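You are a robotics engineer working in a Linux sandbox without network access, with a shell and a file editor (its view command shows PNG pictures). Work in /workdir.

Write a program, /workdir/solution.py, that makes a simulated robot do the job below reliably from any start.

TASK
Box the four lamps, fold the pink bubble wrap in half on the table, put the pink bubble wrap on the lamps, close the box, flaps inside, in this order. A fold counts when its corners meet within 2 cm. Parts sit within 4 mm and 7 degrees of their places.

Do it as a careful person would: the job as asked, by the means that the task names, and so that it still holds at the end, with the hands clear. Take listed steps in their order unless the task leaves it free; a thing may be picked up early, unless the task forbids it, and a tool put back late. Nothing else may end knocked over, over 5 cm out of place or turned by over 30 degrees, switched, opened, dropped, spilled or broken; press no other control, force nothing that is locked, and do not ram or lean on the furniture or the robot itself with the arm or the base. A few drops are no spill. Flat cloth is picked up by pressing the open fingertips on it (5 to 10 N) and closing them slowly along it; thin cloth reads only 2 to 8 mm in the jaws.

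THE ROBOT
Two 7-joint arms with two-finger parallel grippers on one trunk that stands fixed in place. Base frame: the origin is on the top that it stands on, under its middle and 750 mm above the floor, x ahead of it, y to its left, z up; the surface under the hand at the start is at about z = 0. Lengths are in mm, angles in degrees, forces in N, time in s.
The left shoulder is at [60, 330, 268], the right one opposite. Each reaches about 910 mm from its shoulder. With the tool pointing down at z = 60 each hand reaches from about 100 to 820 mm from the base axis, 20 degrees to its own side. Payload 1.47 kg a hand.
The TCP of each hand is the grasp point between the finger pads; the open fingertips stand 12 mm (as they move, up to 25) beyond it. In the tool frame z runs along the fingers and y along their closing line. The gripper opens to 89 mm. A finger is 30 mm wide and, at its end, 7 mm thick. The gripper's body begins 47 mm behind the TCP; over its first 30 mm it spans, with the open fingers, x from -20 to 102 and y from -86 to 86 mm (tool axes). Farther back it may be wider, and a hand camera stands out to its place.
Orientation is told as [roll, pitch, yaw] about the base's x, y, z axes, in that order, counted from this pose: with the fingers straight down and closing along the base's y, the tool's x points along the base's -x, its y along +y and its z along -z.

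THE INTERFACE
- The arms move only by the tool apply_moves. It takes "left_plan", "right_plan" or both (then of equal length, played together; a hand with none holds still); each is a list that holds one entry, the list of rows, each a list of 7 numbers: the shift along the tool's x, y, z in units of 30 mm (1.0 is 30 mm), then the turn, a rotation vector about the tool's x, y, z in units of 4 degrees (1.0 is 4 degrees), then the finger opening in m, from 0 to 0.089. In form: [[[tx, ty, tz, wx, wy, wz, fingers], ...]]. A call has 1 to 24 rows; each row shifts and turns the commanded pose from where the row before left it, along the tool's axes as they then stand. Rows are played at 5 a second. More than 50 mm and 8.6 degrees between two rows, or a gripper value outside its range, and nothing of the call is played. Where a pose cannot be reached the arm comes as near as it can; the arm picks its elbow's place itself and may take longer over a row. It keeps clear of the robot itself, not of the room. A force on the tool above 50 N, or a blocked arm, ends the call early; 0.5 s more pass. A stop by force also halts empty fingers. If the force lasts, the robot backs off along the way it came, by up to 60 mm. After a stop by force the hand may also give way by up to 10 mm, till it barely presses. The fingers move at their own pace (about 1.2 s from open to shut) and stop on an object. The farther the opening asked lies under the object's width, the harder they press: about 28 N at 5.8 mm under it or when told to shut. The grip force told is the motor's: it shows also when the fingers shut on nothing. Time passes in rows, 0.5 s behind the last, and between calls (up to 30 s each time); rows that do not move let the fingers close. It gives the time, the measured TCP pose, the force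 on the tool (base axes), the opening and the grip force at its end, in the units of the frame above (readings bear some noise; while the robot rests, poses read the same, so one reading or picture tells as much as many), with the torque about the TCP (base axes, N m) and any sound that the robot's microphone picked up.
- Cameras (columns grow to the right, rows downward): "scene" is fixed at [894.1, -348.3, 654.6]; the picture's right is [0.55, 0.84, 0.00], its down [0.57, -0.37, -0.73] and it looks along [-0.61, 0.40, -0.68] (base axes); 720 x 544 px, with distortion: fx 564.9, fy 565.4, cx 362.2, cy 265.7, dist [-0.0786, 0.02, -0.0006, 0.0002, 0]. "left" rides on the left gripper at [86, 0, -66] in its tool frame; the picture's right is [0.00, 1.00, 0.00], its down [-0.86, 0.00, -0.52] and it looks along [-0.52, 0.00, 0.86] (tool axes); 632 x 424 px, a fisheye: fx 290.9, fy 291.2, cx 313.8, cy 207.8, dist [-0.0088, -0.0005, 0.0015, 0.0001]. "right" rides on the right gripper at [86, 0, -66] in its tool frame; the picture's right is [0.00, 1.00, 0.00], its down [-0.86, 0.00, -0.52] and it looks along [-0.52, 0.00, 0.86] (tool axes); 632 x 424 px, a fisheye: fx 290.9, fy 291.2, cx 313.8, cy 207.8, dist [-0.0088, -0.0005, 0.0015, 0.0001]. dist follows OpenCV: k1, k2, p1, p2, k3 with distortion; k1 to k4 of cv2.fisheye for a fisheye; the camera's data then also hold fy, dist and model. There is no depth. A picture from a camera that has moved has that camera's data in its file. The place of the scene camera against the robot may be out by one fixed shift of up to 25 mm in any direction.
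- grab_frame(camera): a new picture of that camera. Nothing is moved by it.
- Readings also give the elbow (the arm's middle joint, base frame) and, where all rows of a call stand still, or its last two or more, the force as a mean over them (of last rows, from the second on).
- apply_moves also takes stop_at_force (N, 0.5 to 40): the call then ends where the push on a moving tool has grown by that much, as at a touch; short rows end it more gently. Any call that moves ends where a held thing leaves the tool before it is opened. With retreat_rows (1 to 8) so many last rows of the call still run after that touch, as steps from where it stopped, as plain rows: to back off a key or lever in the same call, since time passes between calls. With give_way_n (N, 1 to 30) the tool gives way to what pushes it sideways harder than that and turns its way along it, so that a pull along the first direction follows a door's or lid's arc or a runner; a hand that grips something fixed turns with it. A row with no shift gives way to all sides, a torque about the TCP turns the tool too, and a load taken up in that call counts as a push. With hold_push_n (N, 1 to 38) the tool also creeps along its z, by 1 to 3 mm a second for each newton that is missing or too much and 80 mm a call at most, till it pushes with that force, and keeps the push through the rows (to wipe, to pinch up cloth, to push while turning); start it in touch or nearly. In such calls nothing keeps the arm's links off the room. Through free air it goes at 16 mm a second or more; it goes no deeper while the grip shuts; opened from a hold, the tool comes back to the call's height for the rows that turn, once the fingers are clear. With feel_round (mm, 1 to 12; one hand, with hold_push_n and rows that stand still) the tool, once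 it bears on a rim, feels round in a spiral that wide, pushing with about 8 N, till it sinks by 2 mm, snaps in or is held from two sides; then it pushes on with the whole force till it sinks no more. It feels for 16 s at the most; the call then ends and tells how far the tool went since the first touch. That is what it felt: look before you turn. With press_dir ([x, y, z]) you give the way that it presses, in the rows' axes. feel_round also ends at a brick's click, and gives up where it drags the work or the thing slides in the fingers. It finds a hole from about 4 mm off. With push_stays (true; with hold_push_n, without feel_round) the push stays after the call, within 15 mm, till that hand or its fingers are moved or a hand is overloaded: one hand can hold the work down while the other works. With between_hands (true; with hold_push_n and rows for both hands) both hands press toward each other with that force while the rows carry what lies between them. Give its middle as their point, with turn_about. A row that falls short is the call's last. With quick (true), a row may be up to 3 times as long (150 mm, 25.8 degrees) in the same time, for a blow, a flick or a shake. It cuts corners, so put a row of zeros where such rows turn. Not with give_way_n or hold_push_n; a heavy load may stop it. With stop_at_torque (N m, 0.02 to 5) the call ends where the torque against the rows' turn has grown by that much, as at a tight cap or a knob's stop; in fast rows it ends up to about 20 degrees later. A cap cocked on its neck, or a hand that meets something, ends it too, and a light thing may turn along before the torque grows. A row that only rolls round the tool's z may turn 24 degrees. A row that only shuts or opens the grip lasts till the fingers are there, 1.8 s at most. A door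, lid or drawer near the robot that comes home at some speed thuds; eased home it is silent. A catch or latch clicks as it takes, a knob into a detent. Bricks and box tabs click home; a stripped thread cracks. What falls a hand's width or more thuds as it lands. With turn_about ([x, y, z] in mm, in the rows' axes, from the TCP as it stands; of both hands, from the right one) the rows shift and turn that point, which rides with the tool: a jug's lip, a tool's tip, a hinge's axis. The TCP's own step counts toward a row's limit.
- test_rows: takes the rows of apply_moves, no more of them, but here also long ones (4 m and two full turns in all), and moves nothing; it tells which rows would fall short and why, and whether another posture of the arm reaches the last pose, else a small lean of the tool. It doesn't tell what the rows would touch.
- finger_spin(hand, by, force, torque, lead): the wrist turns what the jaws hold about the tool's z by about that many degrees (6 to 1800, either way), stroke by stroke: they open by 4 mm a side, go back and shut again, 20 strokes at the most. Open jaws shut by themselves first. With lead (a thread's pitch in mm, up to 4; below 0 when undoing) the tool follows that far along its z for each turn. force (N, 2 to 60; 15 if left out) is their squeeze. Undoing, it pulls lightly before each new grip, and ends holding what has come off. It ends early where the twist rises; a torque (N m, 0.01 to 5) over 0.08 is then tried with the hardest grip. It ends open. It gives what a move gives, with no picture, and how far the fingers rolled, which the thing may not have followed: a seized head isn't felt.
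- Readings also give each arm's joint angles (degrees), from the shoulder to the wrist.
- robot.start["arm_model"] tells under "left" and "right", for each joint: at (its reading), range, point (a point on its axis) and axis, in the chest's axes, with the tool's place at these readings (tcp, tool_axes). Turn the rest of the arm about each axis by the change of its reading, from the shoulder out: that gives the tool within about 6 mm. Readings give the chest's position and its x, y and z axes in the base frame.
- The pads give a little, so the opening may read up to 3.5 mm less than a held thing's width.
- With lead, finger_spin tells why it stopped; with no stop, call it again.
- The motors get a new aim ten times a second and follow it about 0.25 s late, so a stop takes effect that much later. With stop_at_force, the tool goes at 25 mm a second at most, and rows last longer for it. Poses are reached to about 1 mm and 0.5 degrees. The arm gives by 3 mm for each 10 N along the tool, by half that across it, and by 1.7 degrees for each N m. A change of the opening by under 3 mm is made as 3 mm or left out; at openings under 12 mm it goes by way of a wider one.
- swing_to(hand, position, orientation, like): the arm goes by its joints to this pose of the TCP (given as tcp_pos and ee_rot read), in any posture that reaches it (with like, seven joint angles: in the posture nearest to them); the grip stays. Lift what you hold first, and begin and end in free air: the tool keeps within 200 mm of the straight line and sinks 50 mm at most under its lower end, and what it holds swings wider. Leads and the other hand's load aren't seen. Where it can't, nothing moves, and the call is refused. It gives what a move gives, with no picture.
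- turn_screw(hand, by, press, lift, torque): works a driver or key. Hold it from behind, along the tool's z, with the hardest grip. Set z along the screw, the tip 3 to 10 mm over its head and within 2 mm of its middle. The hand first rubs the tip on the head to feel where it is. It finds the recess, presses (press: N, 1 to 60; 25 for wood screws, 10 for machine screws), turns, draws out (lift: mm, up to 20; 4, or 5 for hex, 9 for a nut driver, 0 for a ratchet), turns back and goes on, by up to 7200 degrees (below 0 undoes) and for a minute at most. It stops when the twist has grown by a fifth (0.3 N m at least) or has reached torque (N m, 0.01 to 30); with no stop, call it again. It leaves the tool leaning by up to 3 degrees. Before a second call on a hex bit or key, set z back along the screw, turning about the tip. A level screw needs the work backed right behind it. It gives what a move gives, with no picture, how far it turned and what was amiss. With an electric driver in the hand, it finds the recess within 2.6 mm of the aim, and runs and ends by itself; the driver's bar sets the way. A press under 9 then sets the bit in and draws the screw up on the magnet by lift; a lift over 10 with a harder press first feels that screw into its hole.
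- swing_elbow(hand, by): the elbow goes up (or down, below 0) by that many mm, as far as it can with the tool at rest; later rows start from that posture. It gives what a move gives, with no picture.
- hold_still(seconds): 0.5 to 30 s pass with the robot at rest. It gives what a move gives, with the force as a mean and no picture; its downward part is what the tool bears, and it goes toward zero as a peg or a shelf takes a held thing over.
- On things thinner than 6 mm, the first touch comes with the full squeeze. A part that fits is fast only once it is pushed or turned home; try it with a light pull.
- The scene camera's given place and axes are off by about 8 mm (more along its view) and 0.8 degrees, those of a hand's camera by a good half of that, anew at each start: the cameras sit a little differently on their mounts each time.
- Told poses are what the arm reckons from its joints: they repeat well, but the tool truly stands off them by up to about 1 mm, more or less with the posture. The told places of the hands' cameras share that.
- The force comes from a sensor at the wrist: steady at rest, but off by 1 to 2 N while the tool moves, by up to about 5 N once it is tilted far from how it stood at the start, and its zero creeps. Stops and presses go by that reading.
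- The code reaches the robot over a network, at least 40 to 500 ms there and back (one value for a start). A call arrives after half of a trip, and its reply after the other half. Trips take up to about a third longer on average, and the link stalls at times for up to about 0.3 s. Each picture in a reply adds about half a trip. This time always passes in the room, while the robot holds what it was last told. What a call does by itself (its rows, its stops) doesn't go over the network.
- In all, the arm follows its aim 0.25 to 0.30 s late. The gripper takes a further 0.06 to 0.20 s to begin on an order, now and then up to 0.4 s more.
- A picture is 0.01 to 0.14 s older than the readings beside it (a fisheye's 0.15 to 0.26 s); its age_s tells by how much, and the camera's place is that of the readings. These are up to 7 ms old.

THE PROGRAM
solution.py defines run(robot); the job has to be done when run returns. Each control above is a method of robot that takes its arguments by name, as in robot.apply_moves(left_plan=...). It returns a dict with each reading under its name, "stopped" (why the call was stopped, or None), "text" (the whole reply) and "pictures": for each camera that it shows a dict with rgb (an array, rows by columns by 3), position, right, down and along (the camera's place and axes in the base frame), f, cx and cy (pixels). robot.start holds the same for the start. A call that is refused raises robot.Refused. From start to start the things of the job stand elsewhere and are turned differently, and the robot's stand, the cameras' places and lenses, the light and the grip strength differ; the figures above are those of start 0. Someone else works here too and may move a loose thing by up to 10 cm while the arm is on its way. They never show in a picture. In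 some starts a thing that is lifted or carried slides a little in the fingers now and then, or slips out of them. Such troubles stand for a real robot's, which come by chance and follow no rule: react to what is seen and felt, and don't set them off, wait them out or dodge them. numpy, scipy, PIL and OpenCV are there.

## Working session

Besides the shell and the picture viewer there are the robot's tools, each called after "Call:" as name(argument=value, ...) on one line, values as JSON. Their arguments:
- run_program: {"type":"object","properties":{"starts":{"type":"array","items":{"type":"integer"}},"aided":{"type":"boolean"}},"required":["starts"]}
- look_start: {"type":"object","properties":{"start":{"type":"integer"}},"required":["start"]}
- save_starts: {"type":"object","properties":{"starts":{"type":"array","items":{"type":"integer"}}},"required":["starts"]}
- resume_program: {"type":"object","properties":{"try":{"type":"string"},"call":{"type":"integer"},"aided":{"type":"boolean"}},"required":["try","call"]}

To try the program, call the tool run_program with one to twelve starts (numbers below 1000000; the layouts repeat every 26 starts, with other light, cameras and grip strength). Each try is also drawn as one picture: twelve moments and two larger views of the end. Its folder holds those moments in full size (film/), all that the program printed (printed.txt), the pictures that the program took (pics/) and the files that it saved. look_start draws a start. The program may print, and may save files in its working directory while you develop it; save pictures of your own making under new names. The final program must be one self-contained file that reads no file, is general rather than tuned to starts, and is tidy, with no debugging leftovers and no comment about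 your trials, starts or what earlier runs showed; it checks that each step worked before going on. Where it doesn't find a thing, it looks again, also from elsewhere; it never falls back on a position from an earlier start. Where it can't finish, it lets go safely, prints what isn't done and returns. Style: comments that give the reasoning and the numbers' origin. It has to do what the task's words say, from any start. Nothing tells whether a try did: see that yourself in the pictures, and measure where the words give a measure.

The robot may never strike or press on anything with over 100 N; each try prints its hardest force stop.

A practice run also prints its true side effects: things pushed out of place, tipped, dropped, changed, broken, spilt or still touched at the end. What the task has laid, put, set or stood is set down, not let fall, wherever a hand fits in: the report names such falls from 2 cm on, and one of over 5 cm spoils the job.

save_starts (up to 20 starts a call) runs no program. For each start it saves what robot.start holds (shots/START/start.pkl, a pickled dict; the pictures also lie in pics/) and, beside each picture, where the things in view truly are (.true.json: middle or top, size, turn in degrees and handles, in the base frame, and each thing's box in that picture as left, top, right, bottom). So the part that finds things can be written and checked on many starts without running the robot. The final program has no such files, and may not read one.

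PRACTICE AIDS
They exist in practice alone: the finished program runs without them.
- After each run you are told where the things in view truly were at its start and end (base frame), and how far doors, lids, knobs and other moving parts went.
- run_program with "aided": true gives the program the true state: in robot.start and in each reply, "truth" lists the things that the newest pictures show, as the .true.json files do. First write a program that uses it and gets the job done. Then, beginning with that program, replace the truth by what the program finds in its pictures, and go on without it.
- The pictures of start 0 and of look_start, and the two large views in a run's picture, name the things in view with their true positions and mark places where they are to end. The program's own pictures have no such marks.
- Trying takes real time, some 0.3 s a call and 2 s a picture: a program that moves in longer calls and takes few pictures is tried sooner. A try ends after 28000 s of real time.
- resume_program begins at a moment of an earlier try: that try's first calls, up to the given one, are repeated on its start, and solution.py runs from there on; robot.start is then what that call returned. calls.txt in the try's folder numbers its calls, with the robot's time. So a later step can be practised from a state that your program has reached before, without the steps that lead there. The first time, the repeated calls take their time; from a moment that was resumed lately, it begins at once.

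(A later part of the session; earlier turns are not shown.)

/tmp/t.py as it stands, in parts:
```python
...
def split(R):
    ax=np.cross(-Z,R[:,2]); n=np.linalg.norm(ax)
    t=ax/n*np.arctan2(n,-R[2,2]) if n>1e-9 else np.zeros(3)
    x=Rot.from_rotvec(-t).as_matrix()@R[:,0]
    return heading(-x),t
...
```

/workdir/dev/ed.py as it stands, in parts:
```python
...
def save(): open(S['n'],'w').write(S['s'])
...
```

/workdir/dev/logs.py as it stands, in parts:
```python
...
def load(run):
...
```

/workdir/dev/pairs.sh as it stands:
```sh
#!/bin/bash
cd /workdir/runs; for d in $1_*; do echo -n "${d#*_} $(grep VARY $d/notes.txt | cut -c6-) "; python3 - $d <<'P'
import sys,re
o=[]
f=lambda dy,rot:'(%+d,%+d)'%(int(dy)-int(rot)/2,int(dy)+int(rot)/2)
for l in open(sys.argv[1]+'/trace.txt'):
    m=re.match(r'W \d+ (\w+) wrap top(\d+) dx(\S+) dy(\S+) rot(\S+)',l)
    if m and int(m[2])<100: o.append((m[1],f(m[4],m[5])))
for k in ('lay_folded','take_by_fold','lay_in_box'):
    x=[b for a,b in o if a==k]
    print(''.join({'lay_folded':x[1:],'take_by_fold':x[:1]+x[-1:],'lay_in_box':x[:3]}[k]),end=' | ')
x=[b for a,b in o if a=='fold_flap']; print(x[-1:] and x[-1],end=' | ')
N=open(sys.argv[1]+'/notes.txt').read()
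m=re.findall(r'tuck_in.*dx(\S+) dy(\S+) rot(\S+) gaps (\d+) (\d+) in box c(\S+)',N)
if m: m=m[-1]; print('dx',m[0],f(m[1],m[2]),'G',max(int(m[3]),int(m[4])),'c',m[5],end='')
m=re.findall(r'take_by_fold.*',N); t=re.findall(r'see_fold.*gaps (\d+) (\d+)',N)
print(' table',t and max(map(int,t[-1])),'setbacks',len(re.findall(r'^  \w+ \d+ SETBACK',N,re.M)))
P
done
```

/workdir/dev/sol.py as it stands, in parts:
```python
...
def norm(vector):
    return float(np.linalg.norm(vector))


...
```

```bash
cd /workdir; ls x; for f in x/v*.py; do echo "== $f"; cat $f; done; sed -n 450,462p src/d_job.py; for b in 051 052 053 054 055 056 057 058 059 060 061 062 063; do echo -n "$b: "; ls -d runs/${b}_* | wc -l; grep -h PINCH_V runs/${b}_*/solution.py | sort | uniq -c | cut -c1-180; done
```

```text
b1.py
e1.py
e2.py
e3.py
p1.py
p2.py
p3.py
p4.py
p5.py
v1.py
v2.py
v3.py
v4.py
== x/v1.py
def vary(robot):
    rng = np.random.default_rng(int(abs(robot.start['left_tcp_pos'][0])*10+abs(robot.start['right_tcp_pos'][1])*10))
    Job.SKEW, Job.OUT = float(rng.choice([3, 8])), float(rng.choice([0, .3])); say('VARY skew', Job.SKEW, 'out', Job.OUT)
== x/v2.py
def vary(robot):
    rng = np.random.default_rng(int(abs(robot.start['left_tcp_pos'][0])*10+abs(robot.start['right_tcp_pos'][1])*10+robot.start['pictures']['scene']['f']*100))
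    Job.SKEW, Job.DEPTH, Job.ORDER = float(rng.choice([10, 12])), float(rng.choice([24, 29])), [(-1, 1), (1, -1)][rng.integers(2)]; say('VARY', Job.SKEW, Job.DEPTH, Job.ORDER[0])
== x/v3.py
def vary(robot):
    rng = np.random.default_rng(int(abs(robot.start['left_tcp_pos'][0])*10+abs(robot.start['right_tcp_pos'][1])*10+robot.start['pictures']['scene']['f']*100))
    Job.SKEW, Job.PUSH = float(rng.choice([8, 9.5])), float(rng.choice([0, 140.5])); fake = rng.integers(6); say('VARY', Job.SKEW, Job.PUSH, 'fake', fake)
    def off():
        return level(rng.uniform(0, 360))[:2] * rng.uniform(15, 60)
    def once(name, nth, before):
        f, count = getattr(Job, name), [0]
        def g(job, *a, **k):
            count[0] += 1
            if count[0] == nth: a = before(job, *a) or a; say('FAKE', name)
            return f(job, *a, **k)
        setattr(Job, name, g)
    def stale_lamp(job, hand, lamp):
        lamp = lamp.copy(); lamp[:2] += off(); return hand, lamp
    def stale_wrap(job, *a): job.wrap = job.wrap.copy(); job.wrap[:2] += off()
    def stale_box(job, *a): job.box = job.box.copy(); job.box[:2] += off()
    def offcentre(job, hand, lamp, u):
        arms = job.arms; w = arms.opening[hand]; arms.grip(hand, arms.width(hand) + 14); arms.shift(hand, level(lamp[2]) * rng.choice([-30, 28, 12, -12])); arms.go(hand, To(opening=w, rows=6), To())
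    def drop(job, hand, lamp, u):
        arms = job.arms; here = at_height(arms.place[hand], 120); arms.go(hand, To(here, rows=3), To(here + (at_height(job.box, 120) - here) * rng.uniform(0, .45))); arms.grip(hand, arms.width(hand) + 10)
    if fake == 0: once('pick_lamp', rng.integers(1, 5), stale_lamp); once('pinch_middle', 1, stale_wrap)
    if fake == 1: once('put_lamp', rng.integers(1, 5), stale_box); once('take_by_fold', 1, stale_wrap)
    if fake == 2: once('drag_box', 1, stale_box); once('lay_in_box', 1, stale_box)
    if fake == 3: once('put_lamp', rng.integers(1, 5), offcentre)
    if fake == 4: once('put_lamp', rng.integers(1, 5), drop)
== x/v4.py
def vary(robot):
    rng = np.random.default_rng(int(abs(robot.start['left_tcp_pos'][0])*10+abs(robot.start['right_tcp_pos'][1])*10+robot.start['pictures']['scene']['f']*100))
    Job.DEPTH = float(rng.choice([36, 40])); say('VARY', Job.DEPTH, Job.K)
        if pose is None or apart(pose, self.wrap) > 30:
            raise Setback('the wrap is no longer where it was seen')
        self.wrap, opening = pose, 60
        axes = pointing_down(pose[2] + 180 + skew)
        spot = Frame(pose).at(0, self.PINCH_V, 0)
        arms.go('left', To(spot + UP * 80, axes, opening), To(spot + UP * (tip(opening) + 14)))
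        arms.go('left', To(spot + UP * (tip(opening) - 5)), step=3, stop_at_force=3)
        seen, support = fit(FlatWrap, [arms.look('left')], pose)
        if support < .35 or apart(seen, pose) > 5:
            raise Setback('the wrap is no longer where it was seen')
        arms.go('left', To(), To(opening=0, rows=12), To(rows=2), hold_push_n=7)
        arms.go('left', To(arms.place['left'] + UP * 180, pointing_down(180)), step=20)
        if not self.holds_wrap(arms.look('left')):
051: 1
052: 12
     12         spot = Frame(pose).at(0, self.PINCH_V, 0)
     12     SKEW, AIM_U, PINCH_V, DEPTH, ORDER, PUSH, LAY_V = 10.5, 5, 1.5, 24, (-1, 1), 140.5, 44
053: 12
     12         spot = Frame(pose).at(0, self.PINCH_V, 0)
     12     SKEW, AIM_U, PINCH_V, DEPTH, ORDER, PUSH = 9.5, 3, 0, 29, (-1, 1), 140.5
054: 1
      1         spot = Frame(pose).at(0, self.PINCH_V, 0)
      1     SKEW, AIM_U, PINCH_V, DEPTH, ORDER, PUSH = 9.5, 3, 0, 29, (-1, 1), 140.5
055: 1
      1         spot = Frame(pose).at(0, self.PINCH_V, 0)
      1     SKEW, AIM_U, PINCH_V, DEPTH, ORDER, PUSH, LAY_V = 9.5, 2, 0, 29, (-1, 1), 140.5, 39
056: 1
      1         spot = Frame(pose).at(0, self.PINCH_V, 0)
      1     SKEW, AIM_U, PINCH_V, DEPTH, ORDER, PUSH, LAY_V = 9.5, 2, 0, 29, (-1, 1), 140.5, 39
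057: 12
     12         spot = Frame(pose).at(0, self.PINCH_V, 0)
     12     SKEW, AIM_U, PINCH_V, DEPTH, ORDER, PUSH, LAY_V = 9.5, 2, 0, 29, (-1, 1), 140.5, 39
058: 1
      1         spot = Frame(pose).at(0, self.PINCH_V, 0)
      1     SKEW, AIM_U, PINCH_V, DEPTH, ORDER, PUSH, LAY_V, ROLL = 9.5, 2, 0, 29, (-1, 1), 140.5, 39, 0
059: 1
      1         spot = Frame(pose).at(0, self.PINCH_V, 0)
      1     SKEW, AIM_U, PINCH_V, DEPTH, ORDER, PUSH, LAY_V, ROLL = 9.5, 2, 0, 29, (-1, 1), 140.5, 39, 0
060: 1
      1         spot = Frame(pose).at(0, self.PINCH_V, 0)
      1     SKEW, AIM_U, PINCH_V, DEPTH, ORDER, PUSH, LAY_V, ROLL = 9.5, 2, 0, 29, (-1, 1), 140.5, 39, 0
061: 1
      1         spot = Frame(pose).at(0, self.PINCH_V, 0)
      1     SKEW, AIM_U, PINCH_V, DEPTH, ORDER, PUSH, LAY_V, ROLL = 9.5, 2, 0, 29, (-1, 1), 140.5, 39, 0
062: 1
      1         spot = Frame(pose).at(0, self.PINCH_V, 0)
      1     SKEW, AIM_U, PINCH_V, DEPTH, ORDER, PUSH, LAY_V, ROLL = 9.5, 2, 0, 29, (-1, 1), 140.5, 39, 0
063: 12
     12         spot = Frame(pose).at(0, self.PINCH_V, 0)
     12     SKEW, AIM_U, PINCH_V, DEPTH, ORDER, PUSH, LAY_V, ROLL, K = 9.5, 4, 0, 31, (-1, 1), 140.5, 39, 0, 8
```

```bash
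cd /workdir; for b in 051 052 053 055 056 057 063; do echo "== $b"; dev/pairs.sh $b 2>/dev/null | cut -c1-190; done
```

```text
== 051
start3   |  |  | [] | dx -8 (+4,+15) G 20 c (-3,-1) table [] setbacks 0
== 052
start305 10.0 29.0 -1  |  |  | [] | dx -2 (-14,+8) G 15 c (3,0) table 16 setbacks 0
start332 10.0 29.0 -1  |  |  | [] | dx -3 (-7,+11) G 14 c (4,0) table 13 setbacks 0
start359 12.0 24.0 -1  |  |  | [] | dx -2 (-18,+2) G 19 c (4,-1) table 17 setbacks 0
start386 10.0 29.0 1  |  |  | [] | dx +0 (-14,+8) G 15 c (5,-5) table 17 setbacks 0
start413 12.0 24.0 -1  |  |  | [] | dx -0 (-8,+16) G 18 c (2,7) table 20 setbacks 0
start440 12.0 29.0 1  |  |  | [] | dx -5 (-11,+3) G 13 c (4,-9) table 26 setbacks 0
start467 10.0 29.0 1  |  |  | [] | dx +2 (-11,+15) G 21 c (4,-8) table 16 setbacks 0
start494 10.0 29.0 1  |  |  | [] | dx -0 (-12,+8) G 12 c (4,-10) table 15 setbacks 0
start521 10.0 29.0 -1  |  |  | [] | dx -2 (-7,+11) G 14 c (-1,-9) table 13 setbacks 0
start548 12.0 29.0 -1  |  |  | [] | dx -2 (-11,+11) G 14 c (2,0) table 16 setbacks 0
start575 12.0 29.0 -1  |  |  | [] | dx -2 (-21,+1) G 21 c (3,1) table 19 setbacks 0
start602 10.0 29.0 -1  |  |  | [] | dx -2 (-7,+11) G 15 c (-2,-11) table 14 setbacks 0
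== 053
start629 9.5 0.0 fake 3  |  |  | [] | dx -2 (-1,+21) G 23 c (2,-7) table 20 setbacks 0
start656 9.5 140.5 fake 2  |  |  | [] |  table [] setbacks 7
start683 8.0 140.5 fake 4  |  |  | [] | dx +4 (-7,+15) G 17 c (-7,1) table 16 setbacks 1
start710 9.5 140.5 fake 1  |  |  | [] | dx -4 (-3,+19) G 22 c (-1,-8) table 20 setbacks 2
start737 9.5 0.0 fake 2  |  |  | [] | dx -2 (-5,+13) G 16 c (2,4) table 14 setbacks 0
start764 8.0 140.5 fake 5  |  |  | [] | dx -0 (-10,+6) G 11 c (4,-3) table 15 setbacks 0
start791 8.0 0.0 fake 1  |  |  | [] | dx +3 (-3,+15) G 17 c (-3,0) table 20 setbacks 2
start818 8.0 140.5 fake 1  |  |  | [] | dx +3 (+0,+16) G 18 c (-1,-3) table 11 setbacks 2
start845 9.5 140.5 fake 5  |  |  | [] | dx +2 (-7,+15) G 16 c (2,5) table 16 setbacks 0
start872 8.0 0.0 fake 3  |  |  | [] |  table [] setbacks 7
start899 8.0 140.5 fake 2  |  |  | [] | dx +10 (-12,+20) G 23 c (-2,21) table 14 setbacks 4
start926 8.0 140.5 fake 3  |  |  | [] | dx +1 (-4,+8) G 10 c (-4,0) table 8 setbacks 0
== 055
start872   |  |  | [] |  table [] setbacks 0
== 056
start899   |  |  | [] | dx +9 (-13,+21) G 25 c (-2,21) table [] setbacks 0
== 057
start1046   |  |  | [] | dx -4 (-5,+15) G 17 c (1,-8) table 14 setbacks 0
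start1048   |  |  | [] | dx -3 (-11,+7) G 12 c (5,-2) table 13 setbacks 0
start1049   |  |  | [] | dx -0 (-9,+13) G 15 c (4,-6) table 14 setbacks 0
start1050   |  |  | [] | dx +2 (-8,+16) G 18 c (-3,-2) table 14 setbacks 0
start1051   |  |  | [] | dx -2 (-12,+10) G 13 c (4,1) table 13 setbacks 0
start1052   |  |  | [] | dx -0 (-9,+13) G 15 c (2,-4) table 19 setbacks 0
start1054   |  |  | [] | dx -2 (-5,+13) G 15 c (3,0) table 12 setbacks 0
start1055   |  |  | [] | dx -2 (-4,+16) G 18 c (-4,-6) table 18 setbacks 0
start1056   |  |  | [] | dx -2 (-9,+13) G 16 c (3,-3) table 15 setbacks 0
start1057   |  |  | [] | dx -6 (+0,+8) G 13 c (3,1) table 12 setbacks 0
start1058   |  |  | [] | dx -1 (-5,+13) G 16 c (3,3) table 13 setbacks 0
start1060   |  |  | [] | dx -0 (-4,+22) G 24 c (4,-5) table 14 setbacks 0
== 063
start1100 7.0 8 (-19,-3)(-10,+6) | (-5,+13)(-14,+6) | (-13,+5)(-14,+2)(-10,+10) | (-4,+12) | dx +2 (-9,+13) G 14 c (-1,-4) table 15 setbacks 0
start1101 8.5 8 (-19,-8)(-7,+3) | (+0,+15)(-11,+3) | (-9,+5)(-14,-1)(-8,+8) | (+0,+16) | dx -1 (-6,+14) G 16 c (1,-1) table 17 setbacks 0
start1102 7.0 8 (-21,-9)(-10,+2) | (-5,+11)(-11,+3) | (-16,+8)(-21,+1)(-8,+16) | (-6,+18) | dx +5 (-11,+15) G 17 c (-2,-2) table 12 setbacks 0
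start1103 7.0 8 (-13,-6)(-4,+12) | (+0,+19)(-10,+6) | (-11,+7)(-17,+7)(-2,+16) | (+2,+17) | dx +2 (+0,+16) G 17 c (-3,-4) table 21 setbacks 0
start1104 8.5 8 (-20,-10)(-12,-2) | (-12,-2)(-10,+2) | (-12,+0)(-16,-6)(-10,+4) | (-3,+11) | dx -2 (-8,+12) G 14 c (5,-1) table 13 setbacks 0
start1105 7.0 8  |  |  | [] |  table [] setbacks 7
start1106 7.0 8 (-21,-11)(-7,+5) | (+0,+16)(-13,+5) | (-8,+6)(-8,+8)(-8,+12) | (+0,+15) | dx -1 (-4,+14) G 16 c (1,-9) table 18 setbacks 0
start1107 8.5 8 (-13,-1)(-12,+0) | (-12,+0)(-14,+2) | (-20,+6)(-20,+0)(-9,+15) | (-5,+13) | dx +4 (-9,+9) G 12 c (-6,-1) table 13 setbacks 0
start1108 8.5 8 (-19,-9)(-13,-3) | (-13,-3)(-11,+1) | (-13,+3)(-19,-8)(-12,+4) | (-4,+12) | dx +0 (-8,+12) G 14 c (3,0) table 13 setbacks 0
start1109 7.0 8 (-21,-10)(-21,-10) | (-21,-10)(-9,+1) | (-10,+2)(-14,-9)(-5,+9) | (+0,+11) | dx -2 (-3,+11) G 14 c (3,1) table 21 setbacks 0
start1110 8.5 8 (-23,-12)(-12,-3) | (+0,+12)(-13,+1) | (-13,+5)(-15,+3)(-12,+8) | (-6,+12) | dx +1 (-12,+12) G 13 c (-3,-5) table 14 setbacks 0
start1111 8.5 8 (-4,+4)(+2,+16) | (+2,+16)(-5,+7) | (-2,+2)(-5,+5)(+4,+22) | (+7,+20) | dx +6 (+3,+19) G 21 c (-3,-1) table 17 setbacks 0
```

```bash
cd /workdir; cat > dev/endstat.py <<'P'
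import re,glob,sys,numpy as np
rows=[]
for d in sorted(sum([glob.glob('runs/%s_*'%b) for b in sys.argv[1:]],[])):
    try: N=open(d+'/notes.txt').read()
    except: continue
    def st(name):
        m=re.findall(r'^ +%s .*wrap top.*in box c\S+ yaw\S+ (\(.*?\) \(.*?\) \(.*?\) \(.*?\))'%name,N,re.M)
        return np.array([eval(t) for t in m[-1].split()],float) if m else None
    out=[]
    for k in ('lay_in_box','tuck_in'):
        C=st(k)
        if C is None: break
        lo=(C[0]+C[3])/2; up=(C[1]+C[2])/2
        yl=np.degrees(np.arctan2(*(C[3]-C[0])[1::-1])); yu=np.degrees(np.arctan2(*(C[2]-C[1])[1::-1]))
        out+=[lo[0],lo[1],yl,up[0],up[1],yu,np.linalg.norm(C[1]-C[0]),np.linalg.norm(C[2]-C[3])]
    if len(out)==16:
        rows.append(out); print(d[5:].ljust(15),' '.join('%5.0f'%x for x in out[:8]),' |',' '.join('%5.0f'%x for x in out[8:]))
R=np.array(rows); np.set_printoptions(precision=1,suppress=True,linewidth=200)
print('mean',R.mean(0)); print('sd  ',R.std(0))
np.save('/tmp/R.npy',R)
P
python3 dev/endstat.py 052 053 057 063 071
```

```text
052_start305        8   -69    -2     1   -76     2    15     9  |    10   -66    -1     6   -70     7    16    10
052_start332        6   -73    -3     2   -72     2     8    11  |     9   -70    -1     6   -67     6     9    14
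052_start359        8   -71    -1     0   -76     1    12     9  |     8   -68    -2     5   -76     5    19     7
052_start386        6   -70    -3    -4   -74     0    14    11  |     8   -73    -3     8   -76     6    15    10
052_start413       10   -64     0     3   -62     5    10    11  |     8   -63     0     7   -58     9     9    18
052_start440       10   -75    -1    -0   -80     1    13    12  |     8   -76    -3     2   -80     2    13     9
052_start467        6   -75    -3    -3   -72     1     9    13  |     3   -78    -5     6   -76     5    13    21
052_start494        8   -72    -2     2   -77     2    13     9  |     6   -78    -4     5   -79     3    12    10
052_start521        8   -78    -2     6   -80     3    11     8  |     4   -77     0     2   -74     7     7    14
052_start548        8   -70    -3    -3   -76     1    15    12  |     6   -69    -2     4   -68     6    12    14
052_start575       10   -64     1     1   -78     3    19    14  |    10   -61     0     8   -70     8    21     6
052_start602        6   -81    -3     2   -80     2     8    12  |     0   -80    -2    -2   -77     4     8    15
053_start629        6   -79    -3     3   -75     3     7    15  |     6   -80    -2     4   -70     7     6    24
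053_start683       -6   -74    -7     4   -71     2    14    22  |   -12   -68    -6    -7   -64     2    10    17
053_start710        6   -81    -3     0   -77     2     8    15  |     4   -81    -1     0   -72     7     6    23
053_start737        8   -70    -2    10   -68     5     7    13  |     9   -67     1     6   -62     8     7    16
053_start764        6   -74    -2     7   -78     2    11     5  |     7   -72    -1     6   -74     5    11     9
053_start791       -6   -77    -6     4   -72     3    13    22  |    -9   -71    -6    -5   -66     1     7    17
053_start818        6   -77    -2    13   -72     5     9    17  |    -1   -75    -1     2   -67     6     6    18
053_start845        4   -70    -3     6   -67     3     8    14  |     4   -65    -2     6   -62     6     9    16
053_start899      -18   -44     0    -0   -52    13    34    19  |    -8   -46    -6     2   -44     5    17    22
053_start926        1   -72    -3    10   -74     2    13    12  |    -4   -69    -2    -3   -67     3     6    10
057_start1046       4   -80    -4    -2   -76     1     8    14  |     6   -80    -2     2   -74     6     8    17
057_start1048      12   -72    -1     6   -76     3    10     8  |    13   -71     1     9   -72     7    12    11
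057_start1049      10   -74    -1     2   -78     2    12     8  |     8   -74    -2     8   -72     7    11    16
057_start1050       2   -72    -6     6   -74     2    14    12  |    -4   -72    -3    -0   -68     6    10    18
057_start1051      10   -68    -1     6   -72     4    11     7  |    10   -66     1     8   -67     9    13    12
057_start1052       6   -73    -3     1   -81     1    14     7  |     5   -73    -2     4   -70     7    11    16
057_start1054      10   -72    -1    12   -68     6     7    15  |    10   -70     1     6   -66     7     7    16
057_start1055       4   -78    -4     0   -71     2     5    17  |    -2   -78    -3    -4   -72     4     7    18
057_start1056       8   -74    -2     1   -72     2     8    12  |     6   -72    -2     4   -70     6    10    16
057_start1057      10   -74     0    10   -71     4     4     9  |    11   -70     1     4   -66     5     7    13
057_start1058      10   -69    -1    10   -67     6     7    12  |    11   -68     1     8   -63     8     7    16
057_start1060       8   -76    -2     7   -70     5     5    17  |     8   -77    -2     7   -68     8     6    25
063_start1100       6   -75    -3    13   -76     4    14    13  |    -2   -74    -3     2   -72     5    11    14
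063_start1101       6   -74    -3     4   -74     2     8    10  |     5   -73    -1     4   -68     6     7    16
063_start1102      -6   -74    -8     2   -72     1    13    18  |   -10   -70    -8    -4   -68     2    13    17
063_start1103       6   -78    -2    13   -72     5    10    18  |    -4   -77    -3    -2   -70     3     6    17
063_start1104      10   -71    -1     8   -74     4    10     7  |    10   -70    -0     8   -68     8    10    15
063_start1106       6   -80    -3    10   -79     4    10    14  |     4   -82    -1     3   -76     6     5    16
063_start1107      -3   -74    -8     6   -72     1    14    18  |   -11   -70    -7    -8   -72     0    12    11
063_start1108       6   -71    -3     8   -75     3    13     7  |     6   -70    -2     6   -68     7    10    15
063_start1109      10   -72    -0    12   -69     6     7    12  |    10   -70     1     7   -66     7     6    14
063_start1110       5   -75    -4     8   -77     3    13    11  |    -2   -73    -3    -0   -74     6    13    13
063_start1111      -2   -84    -2     7   -68     5    13    28  |    -8   -76    -3    -2   -65     4     8    21
071_start1112      10   -69    -1    10   -72     5    12     7  |     9   -68     0     8   -66     9    11    15
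071_start1114       8   -76    -3     0   -72     2     9    14  |     7   -77    -1     2   -68     7     6    21
071_start1115      12   -72    -0    10   -72     5     7     9  |    10   -70     1    10   -66    10    10    17
071_start1117       6   -78    -3    -1   -70     1     8    16  |     0   -76    -2    -6   -70     3     7    15
071_start1118       6   -70    -3     9   -72     4    13    10  |     2   -70    -1     2   -68     6    10    14
071_start1119       6   -70    -3     7   -76     2    14     5  |     4   -69    -3     6   -70     6    14    13
071_start1120       3   -74    -5     2   -74     2    11    10  |     3   -73    -4     4   -67     6     9    21
071_start1121      -2   -77    -6    10   -74     3    15    22  |   -10   -72    -5    -4   -70     3    12    16
071_start1125       4   -72    -5     4   -72     2     9    11  |     0   -72    -4    -4   -68     2     8    14
071_start1131       8   -70    -1     8   -73     4    11     7  |    10   -68    -0     9   -67     8    12    13
071_start1139       4   -71    -4     8   -76     3    17     9  |    -2   -71    -3     2   -72     6    15    14
071_start1142       6   -70    -4     8   -70     2     8    10  |     4   -68    -0     2   -65     5     6    12
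mean [  5.4 -72.9  -2.8   5.1 -73.    3.1  11.2  12.5   3.5 -71.6  -2.    3.  -68.9   5.7  10.   15.3]
sd   [5.2 5.5 1.9 4.5 4.6 1.9 4.4 4.5 6.5 5.6 2.1 4.5 5.4 2.1 3.5 3.9]
```

```bash
cd /workdir; cat dev/logs.py; cat > dev/tab.py <<'P'
import re,glob,sys,pickle,numpy as np
for d in sorted(sum([glob.glob('runs/%s_*'%b) for b in sys.argv[1:]],[])):
    try: L=pickle.load(open(d+'/log.pkl','rb')); N=open(d+'/notes.txt').read()
    except: continue
    m=re.search(r'lane (\S+)',N)
    if not m: continue
    lane=float(m[1]); seen=re.findall(r'see_fold \d+-(\d+) t\d+ \[(.*?)\]',N); seen={int(a):np.array(b.split(),float) for a,b in seen}
    s=''
    for e in [e for e in L if e['tag']=='see_fold' and 'fold_wrap' in e['stack']]:
        w=e['truth'].get('pink bubble wrap'); p=seen.get(e['n'])
        if not w or p is None: continue
        C=np.array(w['own_corners'])-[540,lane+545,0]
        s+=' | lo %4.0f %4.0f up %4.0f %4.0f dx %3.0f top %2.0f seen apex %3.0f end %4.0f yaw %4.1f w %3.0f'%(C[0,1],C[3,1],C[1,1],C[2,1],(C[1,0]+C[2,0]-C[0,0]-C[3,0])/2,w['top_z'],p[1]-lane-545,p[1]-lane-545-p[4],p[2],p[3])
    print(d[5:].ljust(14),s)
P
python3 dev/tab.py 052 057 063 071
```

```text
import pickle,glob,json,os,cv2,numpy as np
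def load(run):
    d=glob.glob(f'/workdir/runs/{run}')[0]
    L=pickle.load(open(d+'/log.pkl','rb')); fs=sorted(glob.glob(d+'/pics/*.png'),key=lambda f:int(os.path.basename(f).split('_')[0]))
    fs=[f for f in fs if not os.path.basename(f).startswith('000_')]
    assert len(fs)>=len(L),(len(fs),len(L))
    for e,f in zip(L,fs):
        assert e['cam'] in os.path.basename(f),(e['cam'],f)
        e['file']=f; e['pic']=json.load(open(f[:-4]+'.json')); e['pic']['rgb']=cv2.imread(f)[:,:,::-1].copy()
    return L
def mont(ims,cols=3,w=632,out='a.png',gamma=0.75):
    o=[]
    for im,t in ims:
        im=(255*(im/255.)**gamma).astype(np.uint8); h=int(w*im.shape[0]/im.shape[1]); im=cv2.resize(im,(w,h),interpolation=cv2.INTER_AREA if w<im.shape[1] else cv2.INTER_CUBIC)
        im=np.ascontiguousarray(im[:,:,::-1]); cv2.putText(im,t,(4,16),0,0.5,(0,255,255),1); o.append(im)
    H=max(i.shape[0] for i in o); o=[np.pad(i,((0,H-i.shape[0]),(0,0),(0,0))) for i in o]
    while len(o)%cols: o.append(np.zeros_like(o[0]))
    cv2.imwrite('/workdir/dev/'+out,np.vstack([np.hstack(o[i:i+cols]) for i in range(0,len(o),cols)]))
if __name__=='__main__':
    import sys
    ims=[]
    for r in sys.argv[1].split(','):
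        for e in load(r):
            if e['tag'] in sys.argv[2].split(','): ims.append((e['pic']['rgb'],r[-8:]+' '+e['tag']+' '+e['cam']))
    mont(ims,int(sys.argv[3]),int(sys.argv[4]))
052_start305    | lo -116 -126 up -127 -134 dx -11 top 45 seen apex   8 end -129 yaw -1.8 w 178
052_start332    | lo -119 -126 up -131 -128 dx  -6 top 44 seen apex   4 end -132 yaw  1.4 w 174
052_start359    | lo -115 -126 up -117 -128 dx -16 top 43 seen apex  12 end -123 yaw -2.7 w 183
052_start386    | lo -117 -125 up -129 -134 dx -12 top 47 seen apex   8 end -129 yaw -1.7 w 179
052_start413    | lo -123 -125 up -135 -137 dx -16 top 46 seen apex   1 end -136 yaw  1.1 w 182
052_start440    | lo -120 -123 up -110 -122 dx -24 top 45 seen apex  14 end -119 yaw  0.0 w 188
052_start467    | lo -118 -125 up -115 -112 dx  -8 top 45 seen apex  10 end -121 yaw -1.3 w 178
052_start494    | lo -116 -128 up -125 -135 dx -12 top 45 seen apex   9 end -129 yaw -2.9 w 179
052_start521    | lo -114 -124 up -117 -112 dx  -2 top 44 seen apex  10 end -121 yaw -1.0 w 175
052_start548    | lo -119 -121 up -132 -129 dx -10 top 45 seen apex   4 end -133 yaw  1.9 w 178
052_start575    | lo -118 -125 up -129 -135 dx -16 top 46 seen apex   6 end -132 yaw -0.9 w 181
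052_start602    | lo -117 -125 up -115 -114 dx  -7 top 47 seen apex  12 end -119 yaw -1.8 w 177
057_start1046   | lo -116 -127 up -115 -115 dx  -6 top 44 seen apex  13 end -120 yaw -2.9 w 177
057_start1048   | lo -116 -125 up -129 -126 dx  -3 top 43 seen apex   8 end -128 yaw  1.1 w 173
057_start1049   | lo -115 -127 up -114 -114 dx  -4 top 45 seen apex  13 end -118 yaw -3.2 w 177
057_start1050   | lo -118 -125 up -124 -112 dx   2 top 44 seen apex   9 end -123 yaw  0.2 w 174
057_start1051   | lo -114 -120 up -125 -123 dx  -6 top 44 seen apex   9 end -124 yaw  1.1 w 176
057_start1052   | lo -123 -125 up -142 -134 dx  -4 top 45 seen apex  -3 end -140 yaw  3.4 w 173
057_start1054   | lo -115 -125 up -127 -122 dx   0 top 45 seen apex   8 end -126 yaw  1.8 w 174
057_start1055   | lo -116 -128 up -113 -111 dx  -2 top 45 seen apex  13 end -120 yaw -2.9 w 174
057_start1056   | lo -117 -124 up -117 -111 dx  -6 top 45 seen apex  11 end -120 yaw -1.4 w 176
057_start1057   | lo -121 -125 up -133 -127 dx  -1 top 44 seen apex   5 end -132 yaw  2.7 w 173
057_start1058   | lo -122 -123 up -135 -126 dx  -3 top 44 seen apex   3 end -132 yaw  3.2 w 173
057_start1060   | lo -123 -124 up -127 -111 dx  -2 top 43 seen apex   8 end -125 yaw  2.0 w 174
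063_start1100   | lo -116 -124 up -123 -111 dx   5 top 43 seen apex  12 end -120 yaw  0.6 w 174
063_start1101   | lo -117 -128 up -116 -112 dx  -1 top 44 seen apex  14 end -120 yaw -3.4 w 173
063_start1102   | lo -118 -123 up -124 -112 dx   3 top 43 seen apex  10 end -122 yaw  1.5 w 174
063_start1103   | lo -121 -118 up -121  -98 dx   6 top 44 seen apex  17 end -119 yaw  1.6 w 173
063_start1104   | lo -119 -123 up -131 -125 dx  -4 top 44 seen apex   6 end -129 yaw  2.2 w 174
063_start1105  
063_start1106   | lo -113 -121 up -114 -104 dx   2 top 44 seen apex  18 end -116 yaw -2.2 w 174
063_start1107   | lo -118 -125 up -131 -126 dx   2 top 42 seen apex   9 end -129 yaw  2.0 w 172
063_start1108   | lo -121 -123 up -134 -126 dx  -2 top 43 seen apex   6 end -130 yaw  3.2 w 173
063_start1109   | lo -119 -124 up -140 -134 dx  -2 top 44 seen apex   3 end -136 yaw  2.2 w 172
063_start1110   | lo -118 -124 up -119 -111 dx  -1 top 44 seen apex  13 end -118 yaw -1.6 w 175
063_start1111   | lo -125 -126 up -123 -110 dx   3 top 44 seen apex  11 end -126 yaw  0.0 w 174
071_start1112   | lo -121 -123 up -141 -132 dx  -2 top 45 seen apex  -0 end -137 yaw  3.1 w 172
071_start1114   | lo -124 -121 up -134 -124 dx  -6 top 44 seen apex   4 end -132 yaw  4.7 w 174
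071_start1115   | lo -123 -123 up -136 -126 dx  -2 top 44 seen apex   4 end -132 yaw  3.9 w 173
071_start1117   | lo -119 -118 up -117 -109 dx  -6 top 44 seen apex  15 end -118 yaw  1.3 w 175
071_start1118   | lo -116 -126 up -120 -113 dx   2 top 43 seen apex  12 end -120 yaw -1.3 w 175
071_start1119   | lo -117 -125 up -131 -121 dx   3 top 44 seen apex   7 end -129 yaw  3.2 w 173
071_start1120   | lo -121 -125 up -125 -116 dx  -4 top 43 seen apex   8 end -124 yaw  1.4 w 175
071_start1121   | lo -119 -123 up -126 -111 dx   6 top 42 seen apex  11 end -123 yaw  2.5 w 174
071_start1125   | lo -120 -123 up -135 -125 dx  -1 top 43 seen apex   6 end -131 yaw  3.0 w 172
071_start1131   | lo -116 -126 up -129 -133 dx  -8 top 45 seen apex   8 end -129 yaw -0.5 w 175
071_start1139   | lo -116 -120 up -117 -108 dx  -2 top 44 seen apex  15 end -116 yaw -0.8 w 174
071_start1142   | lo -118 -124 up -131 -133 dx  -5 top 45 seen apex   8 end -131 yaw -0.5 w 173
```

```bash
cd /workdir; cat x/p3.py; cat src/res.py src/r_state.py; cat x/p4.py x/p5.py | head -60; cat runs/062*/printed.txt | cut -c1-200; grep -n "SKEW, AIM_U" -A2 runs/062*/solution.py | head; tail -25 runs/062*/solution.py
```

```text
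def body(job):
    Job.ROLL, Job.RISE, Job.LAY_V = 1, 2, 39
    job.lay_in_box(); job.fold_flaps(); print(wst())
#!/usr/bin/env python3
# res.py body.py RUN:CALL ... : builds a practice solution that resumes with the saved state and runs body(job)
import sys,pickle,base64,subprocess,re,zlib
S=[]
for a in sys.argv[2:]:
    r,c=a.split(':'); st=pickle.load(open(f'/workdir/runs/{r}/states.pkl','rb')); k=max(n for n in st if n!='model' and n<=int(c)); d=dict(st[k])
    d['model']=st.get('model') or {k:pickle.load(open('/workdir/shots/%s/start.pkl'%r.split('start')[1],'rb'))[k] for k in ('arm_model','chest position')}
    d['clock']=[float(l.split()[1]) for l in open(f'/workdir/runs/{r}/calls.txt') if l.split()[0]==c][0]; d['name']=a; d['n']=int(c); print(a,k,d['at'],d['clock']); S.append(d)
open('/workdir/src/r_state.py','w').write(open(sys.argv[1]).read()+'''
import base64, zlib
SAVED = pickle.loads(zlib.decompress(base64.b64decode(%r)))
def run(robot):
    global NOTES, NAME
    NOTES = open('notes.txt', 'w'); tap = Tap(robot); first = tap.hold_still(seconds=.5)
    d = min(SAVED, key=lambda d: abs(first['clock']-.9-d['clock'])); NAME = d['name']; print(NAME); tap.n += d['n']; STATES['model'] = d['model']
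    tap.start = {**first, **d['model']}; job = Job(tap)
    job.bin, job.box, job.wrap, job.lane = d['bin'], d['box'], d['wrap'], d['lane']; job.closing = d.get('closing', False); job.arms.opening.update(d['opening'])
    for h, c in d['cams'].items(): vars(job.arms.cameras[h]).update(c)
    try: body(job)
    except Setback as e: print('SETBACK', e)
'''%base64.b64encode(zlib.compress(pickle.dumps(S))).decode())
subprocess.run(['/workdir/src/mk.sh','r_state.py'])
def pairs():
    C = np.array(TRUTH['pink bubble wrap']['own_corners']); return wst() + ' y %s' % C[:, 1]
def body(job):
    arms = job.arms
    def push(u, z, depth):
        sheet = Frame(job.wrap); axes = pointing_down(sheet.yaw + 90 + (180 if False else 0))
        axes = pointing_down(easy_yaw('left', sheet.centre, sheet.yaw + 90))
        def at(v, h): return To(sheet.at(u, v + 15, h + tip(0)), axes, 0)
        arms.swing('left', at(12, 190).place, axes)
        arms.go('left', at(12, z + 30)._replace(rows=6), at(12, z))
        arms.go('left', at(-depth, z), step=4); a = pairs()
        arms.wait(1)
        arms.go('left', at(10, z), at(10, 90), To(opening=OPEN), step=15); arms.wait(2)
        say('S push', u, z, depth, '|', a, '|', pairs())
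        job.see_fold(); say('S seen', job.wrap)
    say('S start', pairs(), job.wrap)
    for u, z, depth in ((20, 28, 8), (20, 28, 12), (20, 36, 16), (0, 20, 10)):
        C = np.array(TRUTH['pink bubble wrap']['own_corners'])
        if C[2, 1] - C[3, 1] < 5:
            job.even_edges(); job.see_fold(); say('S evened', pairs(), job.wrap)
        push(u, z, depth)

import base64, zlib
SAVED = pickle.loads(zlib.decompress(base64.b64decode('eJzNVntQVFUY57ErD83XqJmaCta4MUqL2KaQ3uMsclRmcEDxUW7rZfeyd4fde7fduwprKExC7Mw1pzjqyGSDaSo6aero+IjuDSs1xNQm6WGFaIatjk0OKqHZuS9cEMg/+/7Y/e73+97n/O5uqW6DEB8hiwWVIAMfRXKI729jV1Beq4t0e3yIj853MogfwfjdnuJkq431Usluv4tzkl4vWYz4AVYvZWMZH+f12zhUhXi97In4GMauuFShrIhyZI7MR2+jXGTIisyKLkd0LK+3c8UeSgqJKpiGgpUKGs1HvoKys7PnPcQif2RFcCg/aB55YVXte2tAMThsOsuc/fAtceO5A+fgi8+ICMO4S7YI0TF0vFSLHqBV6ocfhgXNxoz3b1yqH7QGLLmU1Na4wycu+S5naSBjkbguYk/qgAwHSDp+/unNmwqAY9zexrIhNiDn1K30kp4ekuqVpIaTQ9eK6ZFlYFzHLFAxlQVrXhIbEjPbCX3CncLRtRQY/ndoZfLN5WoyF8lQiNbz/Xw20kV68dz0kK6T08Mfn9scO/b0c4Ori30iqsBefIzNxfqcjAMF+RjWQzGSKh2czkUVcIh+gZ5kjpXPszQHKBF6r9NBa1DjGSw8VCA/r7ORbp8UT0+VkujdrJ/h+ljjPze3NF67eowQ8/Zv/xi0EBm7tnW83vGUeKjlzPHRs1uEDpCWcGz3KeJ+w/mGN7efEuTJ4/G8znwvyVF2VImXyrL2HkpElSv7mNr3PoJ4vPmGma0ZP32mrNVDuqhe0uGOB68N5Rz5wLJTGF8eypn0+QG5Iz89TRqZ6H1O4rfRY/KmnxDu5o2oa7uoB4Hsu9klZYlizdr2mjn5p4mgacXWgpdPCnv66WaLtz+Rs9KZlTTsuZFs3HWzMGGmEX0vd03n9u4HqofWgYrWOrlRv3QkdsolH3Ec6XVbHz0qJ66R1oIMECy40hQ/w7MdiqYxhrb69cugOOeEYgHW1cMCl+FeKKZgu6HtBAQ5zJGcUPk4KJL7sMu2JgrfFJJxUFIqKZtINcsXCQJVoWSrJUK1WkrDrD37xmq+BTX/6btY1HxBX764Sw/rZDitS5Ct1eCUGjBCFepJ4AwNXkWriudeGJwHVGtxKFUSCN74QmJQowKvTNmMpRqCwgkq7F725HCgVZvNVCAJBOR0OQAPqSOLnD5tRq3lR4rwZ9gQxK2i6MxLFjskTqas/1JXxnadkdjvfydhY24dFJr2v7Z45h4TFG5+dGXB3bM/KHDzIt3IKu5TSFz/a2iTb+R9KFxYuHy3vf6eDAu/B4pciXQ8JFoOOmra41yQuDh5oBSiRF+5teUAfsbRsdVR/uczoZBkagmNMU9WYPUBEqM0Reucwi9Cl9NOyVMGFaH4aM7mQT1vRzSokXwcx7IuK1lEdW5I20dYnS5tdK8OhVFhsNZyp/XRfim/9v6U3hheubOFZKh87JFcKKYjiVLDoDh3g0SqO5hlv6icMs2TKBWPWfZA+p6BWUZi18Bliub+3/yiS7ozS+ybWb3AGrPEkmj18nvSZUVlVqpiFVchmRKYWcaw6BXXFeqIbqfKIXetwo0ngQNlKuyYpCYneYV4FF3RK6mIcFIJt3Yc6j9o4nFI1P94tG3pwXNdxxM6SfXz/F/T7a8+C4kbFlslhfYpcPOmdZIdEq3fzJJoBYmm4Yd8fxyklft4rT2u8Ci/GtPnzoOEh8lzofDtVzslJinRVx/cPjx7awOOnpiLuUh1I7S5NsmYN4WERNpj15VeH8Ym+t2etyEmnlG2QVd154+g5dYUpaHOip08SwunVx8N4Z+wgTaa8nHjPfh/C+dkGdRl+6WaAjzKBZUYh//j2AoRBL5dsonXMaSbQvwQoynV6uNIL5eSYkxNm2KcgvhIBmV97SeT/wW/JPGE')))
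def run(robot):
    global NOTES, NAME
    NOTES = open('notes.txt', 'w'); tap = Tap(robot); first = tap.hold_still(seconds=.5)
    d = min(SAVED, key=lambda d: abs(first['clock']-.9-d['clock'])); NAME = d['name']; print(NAME); tap.n += d['n']; STATES['model'] = d['model']
    tap.start = {**first, **d['model']}; job = Job(tap)
    job.bin, job.box, job.wrap, job.lane = d['bin'], d['box'], d['wrap'], d['lane']; job.closing = d.get('closing', False); job.arms.opening.update(d['opening'])
    for h, c in d['cams'].items(): vars(job.arms.cameras[h]).update(c)
    try: body(job)
    except Setback as e: print('SETBACK', e)
def body(job):
    arms = job.arms
    for _ in range(4):
        try: job.box_lamps(); break
        except Setback as e: print('SETBACK', e, TRUTH['white weighing tray']['centre'], TRUTH['lamp170']['centre']); job.let_go()
    print(lst(job), TRUTH['white weighing tray']['centre'])
def pairs():
    C = np.array(TRUTH['pink bubble wrap']['own_corners']); return wst() + ' y %s' % C[:, 1]
def body(job):
    arms = job.arms
    def push(u, z, depth):
        sheet = Frame(job.wrap); axes = pointing_down(sheet.yaw + 90 + (180 if False else 0))
        axes = pointing_down(easy_yaw('left', sheet.centre, sheet.yaw + 90))
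        def at(v, h): return To(sheet.at(u, v + 15, h + tip(0)), axes, 0)
        arms.swing('left', at(12, 190).place, axes)
        arms.go('left', at(12, z + 30)._replace(rows=6), at(12, z))
        arms.go('left', at(-depth, z), step=4); a = pairs()
        arms.wait(1)
        arms.go('left', at(10, z), at(10, 90), To(opening=OPEN), step=15); arms.wait(2)
        say('S push', u, z, depth, '|', a, '|', pairs())
        job.see_fold(); say('S seen', job.wrap)
    say('S start', pairs(), job.wrap)
    for u, z, depth in ((20, 28, 8), (20, 28, 12), (20, 36, 16), (0, 20, 10)):
        C = np.array(TRUTH['pink bubble wrap']['own_corners'])
        if C[2, 1] - C[3, 1] < 5:
            job.even_edges(); job.see_fold(); say('S evened', pairs(), job.wrap)
        push(u, z, depth)
057_start1060:243
1111:    SKEW, AIM_U, PINCH_V, DEPTH, ORDER, PUSH, LAY_V, ROLL = 9.5, 2, 0, 29, (-1, 1), 140.5, 39, 0
1112-
1113-    def see_wrap(self):
    plain_run(Tap(robot))
    print('END', wst()[:60])
def vary(robot): pass
def body(job):
    arms = job.arms
    job.lay_in_box(); box = Box(job.box)
    axes = leaning(box.yaw + 180, box.v, 45)
    def at(u, v, z): return To(box.at(u, v, z) - axes[:, 2] * tip(0), axes, 0)
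    say('S start', wst())
    for u, v, z, k in ((10, 45, 70, 14), (10, 45, 70, 20), (10, 45, 66, 28)):
        arms.go('left', at(u, v, 110)._replace(rows=5), at(u, v, z)._replace(rows=5)); say('S down', wst())
        arms.go('left', at(u, v - k, z), step=4); say('S drawn', wst())
        arms.go('left', at(u, v - k, 110), step=10); say('S up', u, v, z, k, wst())

import base64, zlib
SAVED = pickle.loads(zlib.decompress(base64.b64decode('eJzlmXlUFEcexwcBQRY8IrIxRo6NGg5BLlEJ0GVQ20DEA4NRITAMDc0wDOMcIBIUFRR0PIitxmMlhqeJR/DKGo1Ht66KCCJxSRAjBFGDohLPEDcatrqrGgYEh+yu7+W99B/zeupXx69+Xd/+fao6y2xtmoNEuKIY50zGWd9DqmX0VgppenSiMjo2ZS6jN41NVDJ6O6UuWZXuES1LUVMeyTqFNlGqVkvTGb11tJqSpSg1WrVOpmXWMHpzoSajt1DGoSprmFBJDhNsEsssZaYxzqEmoaY5DG2pN4/TpqsovkmP+NFMXi6ymupNApiwsLCQFngJP6ESLRObF/xqS0Mfk02PdODThBVeC6/N48bfGi6fvc2WY6AZegl9pS1oK34s2locqSf8Y5sX7DnK9tyh/JZMEHj5s0qTbcMAuTU1fcm8S8SIllkuA3wSwNCrH81yY+LBgf7lTpJnsUDo0yxNLVV10qk56tR5oFX/h55ns8A4VWXSCtcMsI+Z6a58s4UI9h/2jYylQOmyyld6MzG4M4VUSTG0ub6nRiZVSNVw3nS/9jOnBzw/72BL2spmX9GKKI5ZAmvpLWSKFE2iMoHJ01ukqCglf8s/NzMFFa9laBd6eLClBF+ohbk6MYFuZwIRQDDp9GYyabKGb0/78p2YJ6folNoXhLH3vrc/3TC0jl3X99kiN50psA+7P+vf681Ac9P+HAeTs0T2D7/0n56+haW2LpclJlxkhZlbwfkmxqqlWiqOyYVBTUmJ62SIHjkoHr4vjkdesKXnXhD0alPlcRRWlVRBddEd9LivZVWhymbWOhZYVRXmuu0RPNLRo/kpE13Pc0fE8sDe30i4XjM2hzpZmHIhK89+NNi6mVifpVx2cVgdOzy1P3Xy2Bliu7f1dvuWSwTfKz0hlyY7dyQMel3XZBdUd3634DU9ret6Equ/HcvSph4THNXxjySOUgiPuJdUnRzd9hc9cVGzUL4kF1hlFagqrCI5L89CeDuHBPbOj0+uinQhQcwE23lXySISmPoIFwmmfIUqA9kKFV+bgitFqkyg+K6E3qg6YbWQAN9QQmmUBJdGZRmUdl7XUqwb/4nRujM4sS54UV3opSolUakVvQRh4hhaNAYprn6qG2bOQ4zGnKZ4/oI384Ub1JqIx6WaQbieWlsGr/PIrKsU/pAgYyWul2w4thHzPE/sWqYW14u5JowCJ2kmnZuoEecoutx2w94z6Ij94dIXuwre20QSt08c29Zvc137ORIVCaMHZ7ITSeJk5fCALXc4km3K/ybsrfN+qPWlTduuhTdfIIm7izNC3hhzgiQKa9b/7Ca/icyNT3olHdbPJ9mq5bvnWO9fRxLVTi0eE29+hszVG/hrI2wd3lxebbeUJFz96m+/HuyOzPgPyfrscPV8z1tKEqLnFHwRKhLjKGGWeeii9KZamYrpPDqcO3oYlL6XNiVFES2dS7VGSIyHQYQM3WgtFUcnCewPipDopVjaFl9KJ74/+TeGWvBs7AeHpt7OcSCBiyApWxI45tjzRSSY/mBVpPPjf5Ls0zL8SKc3Id1x0sFQiM4/U7T2j60vOrOjsrgXK6sLc2R/pBhOPVuUmIE7IPYgkgSnckELCMwZbqCsdBp37peFHdTs7r75w6u4z0BRv0kByEzRS7oUFdFOVPVQKuy+2STRGBpVJrs/toOoznx7Yef5LdkkAevMCNrlRxI/Bfj18zVrRK1vHDUpVHrsJ4mGNK9Vp80WkkTBg+srl82pRa0bxgmaJIkb+917R5gNJNkjvAjLq3Hri/d3/NqQDOvFXxj74JWqDmNPM+d7H0ESk6CsF5R+ZLBc6VUGaqLzUTSu47UYiLUKpvZESqLXdNQPES4qAA+CRgzvoN7WoY06BFNYbxlNabSOKsgt2sQUpSBv4jD2JUuMPlChBcorDjKOLImBnqP3pt5MKU2mGH0/z5GjojVaqVrr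5enn6e/t68PoTZRM6EPdC8j1+UxrmtMt8oLEOen9Qvm1mekgqnjQydt2i7gxdnfkV27bGSXOEogQUxZ5F1M288Gb9xK2ztDFcBYbFj6YsOsMMXGdv8/fxyeA8CtDls3Ijwef61wtmlq6QZywU+f+HhOTDpRkgbPTA1/dtEgN4r0HNN5sMedO1Oz8YR0kzovL39B+vr89cQrcl/F4S0hAtOolQ2S9UYjkI5NYLp3UDOHR6asxxTHODUSF7tc+b8sGAPvDziGHIz8n/Kav9TqiP8K6FY49FW763cuByL5LrYLoCaeNQyT0uO/Jx86RpY4H2CzbInKfRQGGyB/5Kd/tep6jJpyjD3jdYyOqacuYnn3Agt7Fv37y19/YmC8Cnh0GZ1nJjAUlB6fVE+NGnrsWVMUhiHyUSz/u3JGn0OusJUOC+kaWCV7LJSYSSddVJZtMj4Him5gjaUW3CBKE1aMExgEpzGwwc3Gjt6IbEK1EaY9zFZnpPVc+/WXA3Pa2cPPnJEjRnCnmOWWZQSoa9a7IgKViGjQzMKtjcGuFmAY1nMHYRsy6W7iUqsD1kmT/DUESd7x++WS1ex1J1I7feo5b/EpHgozZGXfyl9EkW7sIfJXlq4RUeGtu5bOHB5H5evjKh5PkdjBdwZy375QPyZbVjHit4HgaymYNB4VOYbJ7Z+qiHWusSQL2kXz6uzGo9Y2YsXmjQoth64oPs/9x5Ux7NmOnxE6C2fApSQDxprsEqbuDQ0+JMDY1HEWnewSJR+6CIFlgYCZEL8XSLghS7mAinLTAVYUXKwc8MCCOLsI7tOh8LD2XVqz8KZLfx0GhjROIk5I7oX7+wCqTu7a5+L+hJOeOWYHLDMAPUnnPoPWoA5g0M4rEPVw/oQHW0FzcedJT3FpjuIczYk41wWNT2DUgx/Km5D5tM2xdH88tFLSK7zg4uad5rYYCgwyY+EVw+xmyFe+nB1YvkEGBDbLc2EM3FG7lLM5C7oxD5uuuGzyP29yFEuHFqfyYJMrQpg3TJPcav4GBUnLrYf3O1x9AmkQrB9OksJzg/q/hRslg22vHSEJlsHTZiHs9Vxz6GupPVerywZZBvQyWrjwAzVAUlzxIXL663zC+U3octSkY3+WgLSptWCkXd1h4NOR4a2lrPeyDUc+6wEq2RNyOinzZhpX0ERKk5Qul9NF2LDlypL+3ty9DHw+te1kkWV/it+fOxnRQ1xRSv6toMbfE/stQf2+jJCnXwGBClHh2emC55FYmmO7g6fplUzw3we/c3iH+VUTYyQjXq4oEMNSjae3ezfHg03Puk9VvyIzCJO7X+YJ6w0qzz7JAc1Tl4oBtCuCeVrBT42YDFNIAm5DlFDC5kF2aNET6PE/6fgzKVbmal8uTcj300hhSiiF6aBc39W5YCzv+2tpyy+vWnPPu67WpF+6zm2+1OM4s5IhJv41gVtd8y46fPXeA/cb6l0OVdZtGBdGyKqNUiZ0WTiejlAWsY87tqYqKvQgs5avRtOXrOwU8gznbFk/2kTxpIHxHFow4WG0LfJrPlTzy6wOcrpBLPZqL2eyYea7bs66wXOmeuyYtnNC9fAtsmysv6Aoe5duFvi0vbQ4JMotsRKi501htydP1RxxPWR3/fbQZzKADFM6Zf1vZHyI5N3HDHp2AjzItV6HcB6asxi9q2WD0cvsT0iYYJqJM2kDx2ASfGQrmdx9iyNQdxfXUawzMqfdw5/RM3Frxo8FppxFzhgd+NnGmeJQYMRX+Ptq8ztPf6CUkcbOiP496HWjzNDpIIdkTIY/uXRpXQbI/8YcgmoHI/P1Z4UAGQmtxPY+jJLvj8cwDFR/ibNfoeArmxukkcXnHmr/U1f6LJKqZPZNtsieh1jXW+9feuroPtoaJdP2KKST7/hrtUfn8f6PWseJJRryYe7pLmxm+OOIy/Aw4DxydF9EmO/vy1IHlFtGtIyM3xNI22ow3zJuil2JpV7RZIqbryWMxUhL5vM6mQdqsxYeY0XY4k7ss4wVnBbd1mLI4aYDw9YCSl/7xabPy/0abQ1tp0wmrIMXPQAVvZeHWGdn4gc9xMaTNfNw6KVX8dPCk++ZU8WFQoryTKsQZ1vwO2pQ5LOvVoxau9mWXDz+e+WUH2iwXV00N/O1b6gJpM3jtwp5DajBt6n5+5tTiAXmRF9DFPEibI/hPA/6YNtFJJaTN6JSLDg9ukOzBoswIxSMHTJu8mp58D+sJ3yJSSfY1ww8C/uIHgec3SvIfO9DmTXH5ptriFUm9jmM+TaTNxs5os/Vjg7/B0ETHTxDtt3Av8szYISbbRpvH0VIRaFPnKLTvSJvekDZH8rR5VUd5/AfxDIzp')))
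def run(robot):
    global NOTES, NAME
    NOTES = open('notes.txt', 'w'); tap = Tap(robot); first = tap.hold_still(seconds=.5)
    d = min(SAVED, key=lambda d: abs(first['clock']-.9-d['clock'])); NAME = d['name']; print(NAME); tap.n += d['n']; STATES['model'] = d['model']
    tap.start = {**first, **d['model']}; job = Job(tap)
    job.bin, job.box, job.wrap, job.lane = d['bin'], d['box'], d['wrap'], d['lane']; job.closing = d.get('closing', False); job.arms.opening.update(d['opening'])
    for h, c in d['cams'].items(): vars(job.arms.cameras[h]).update(c)
    try: body(job)
    except Setback as e: print('SETBACK', e)
```

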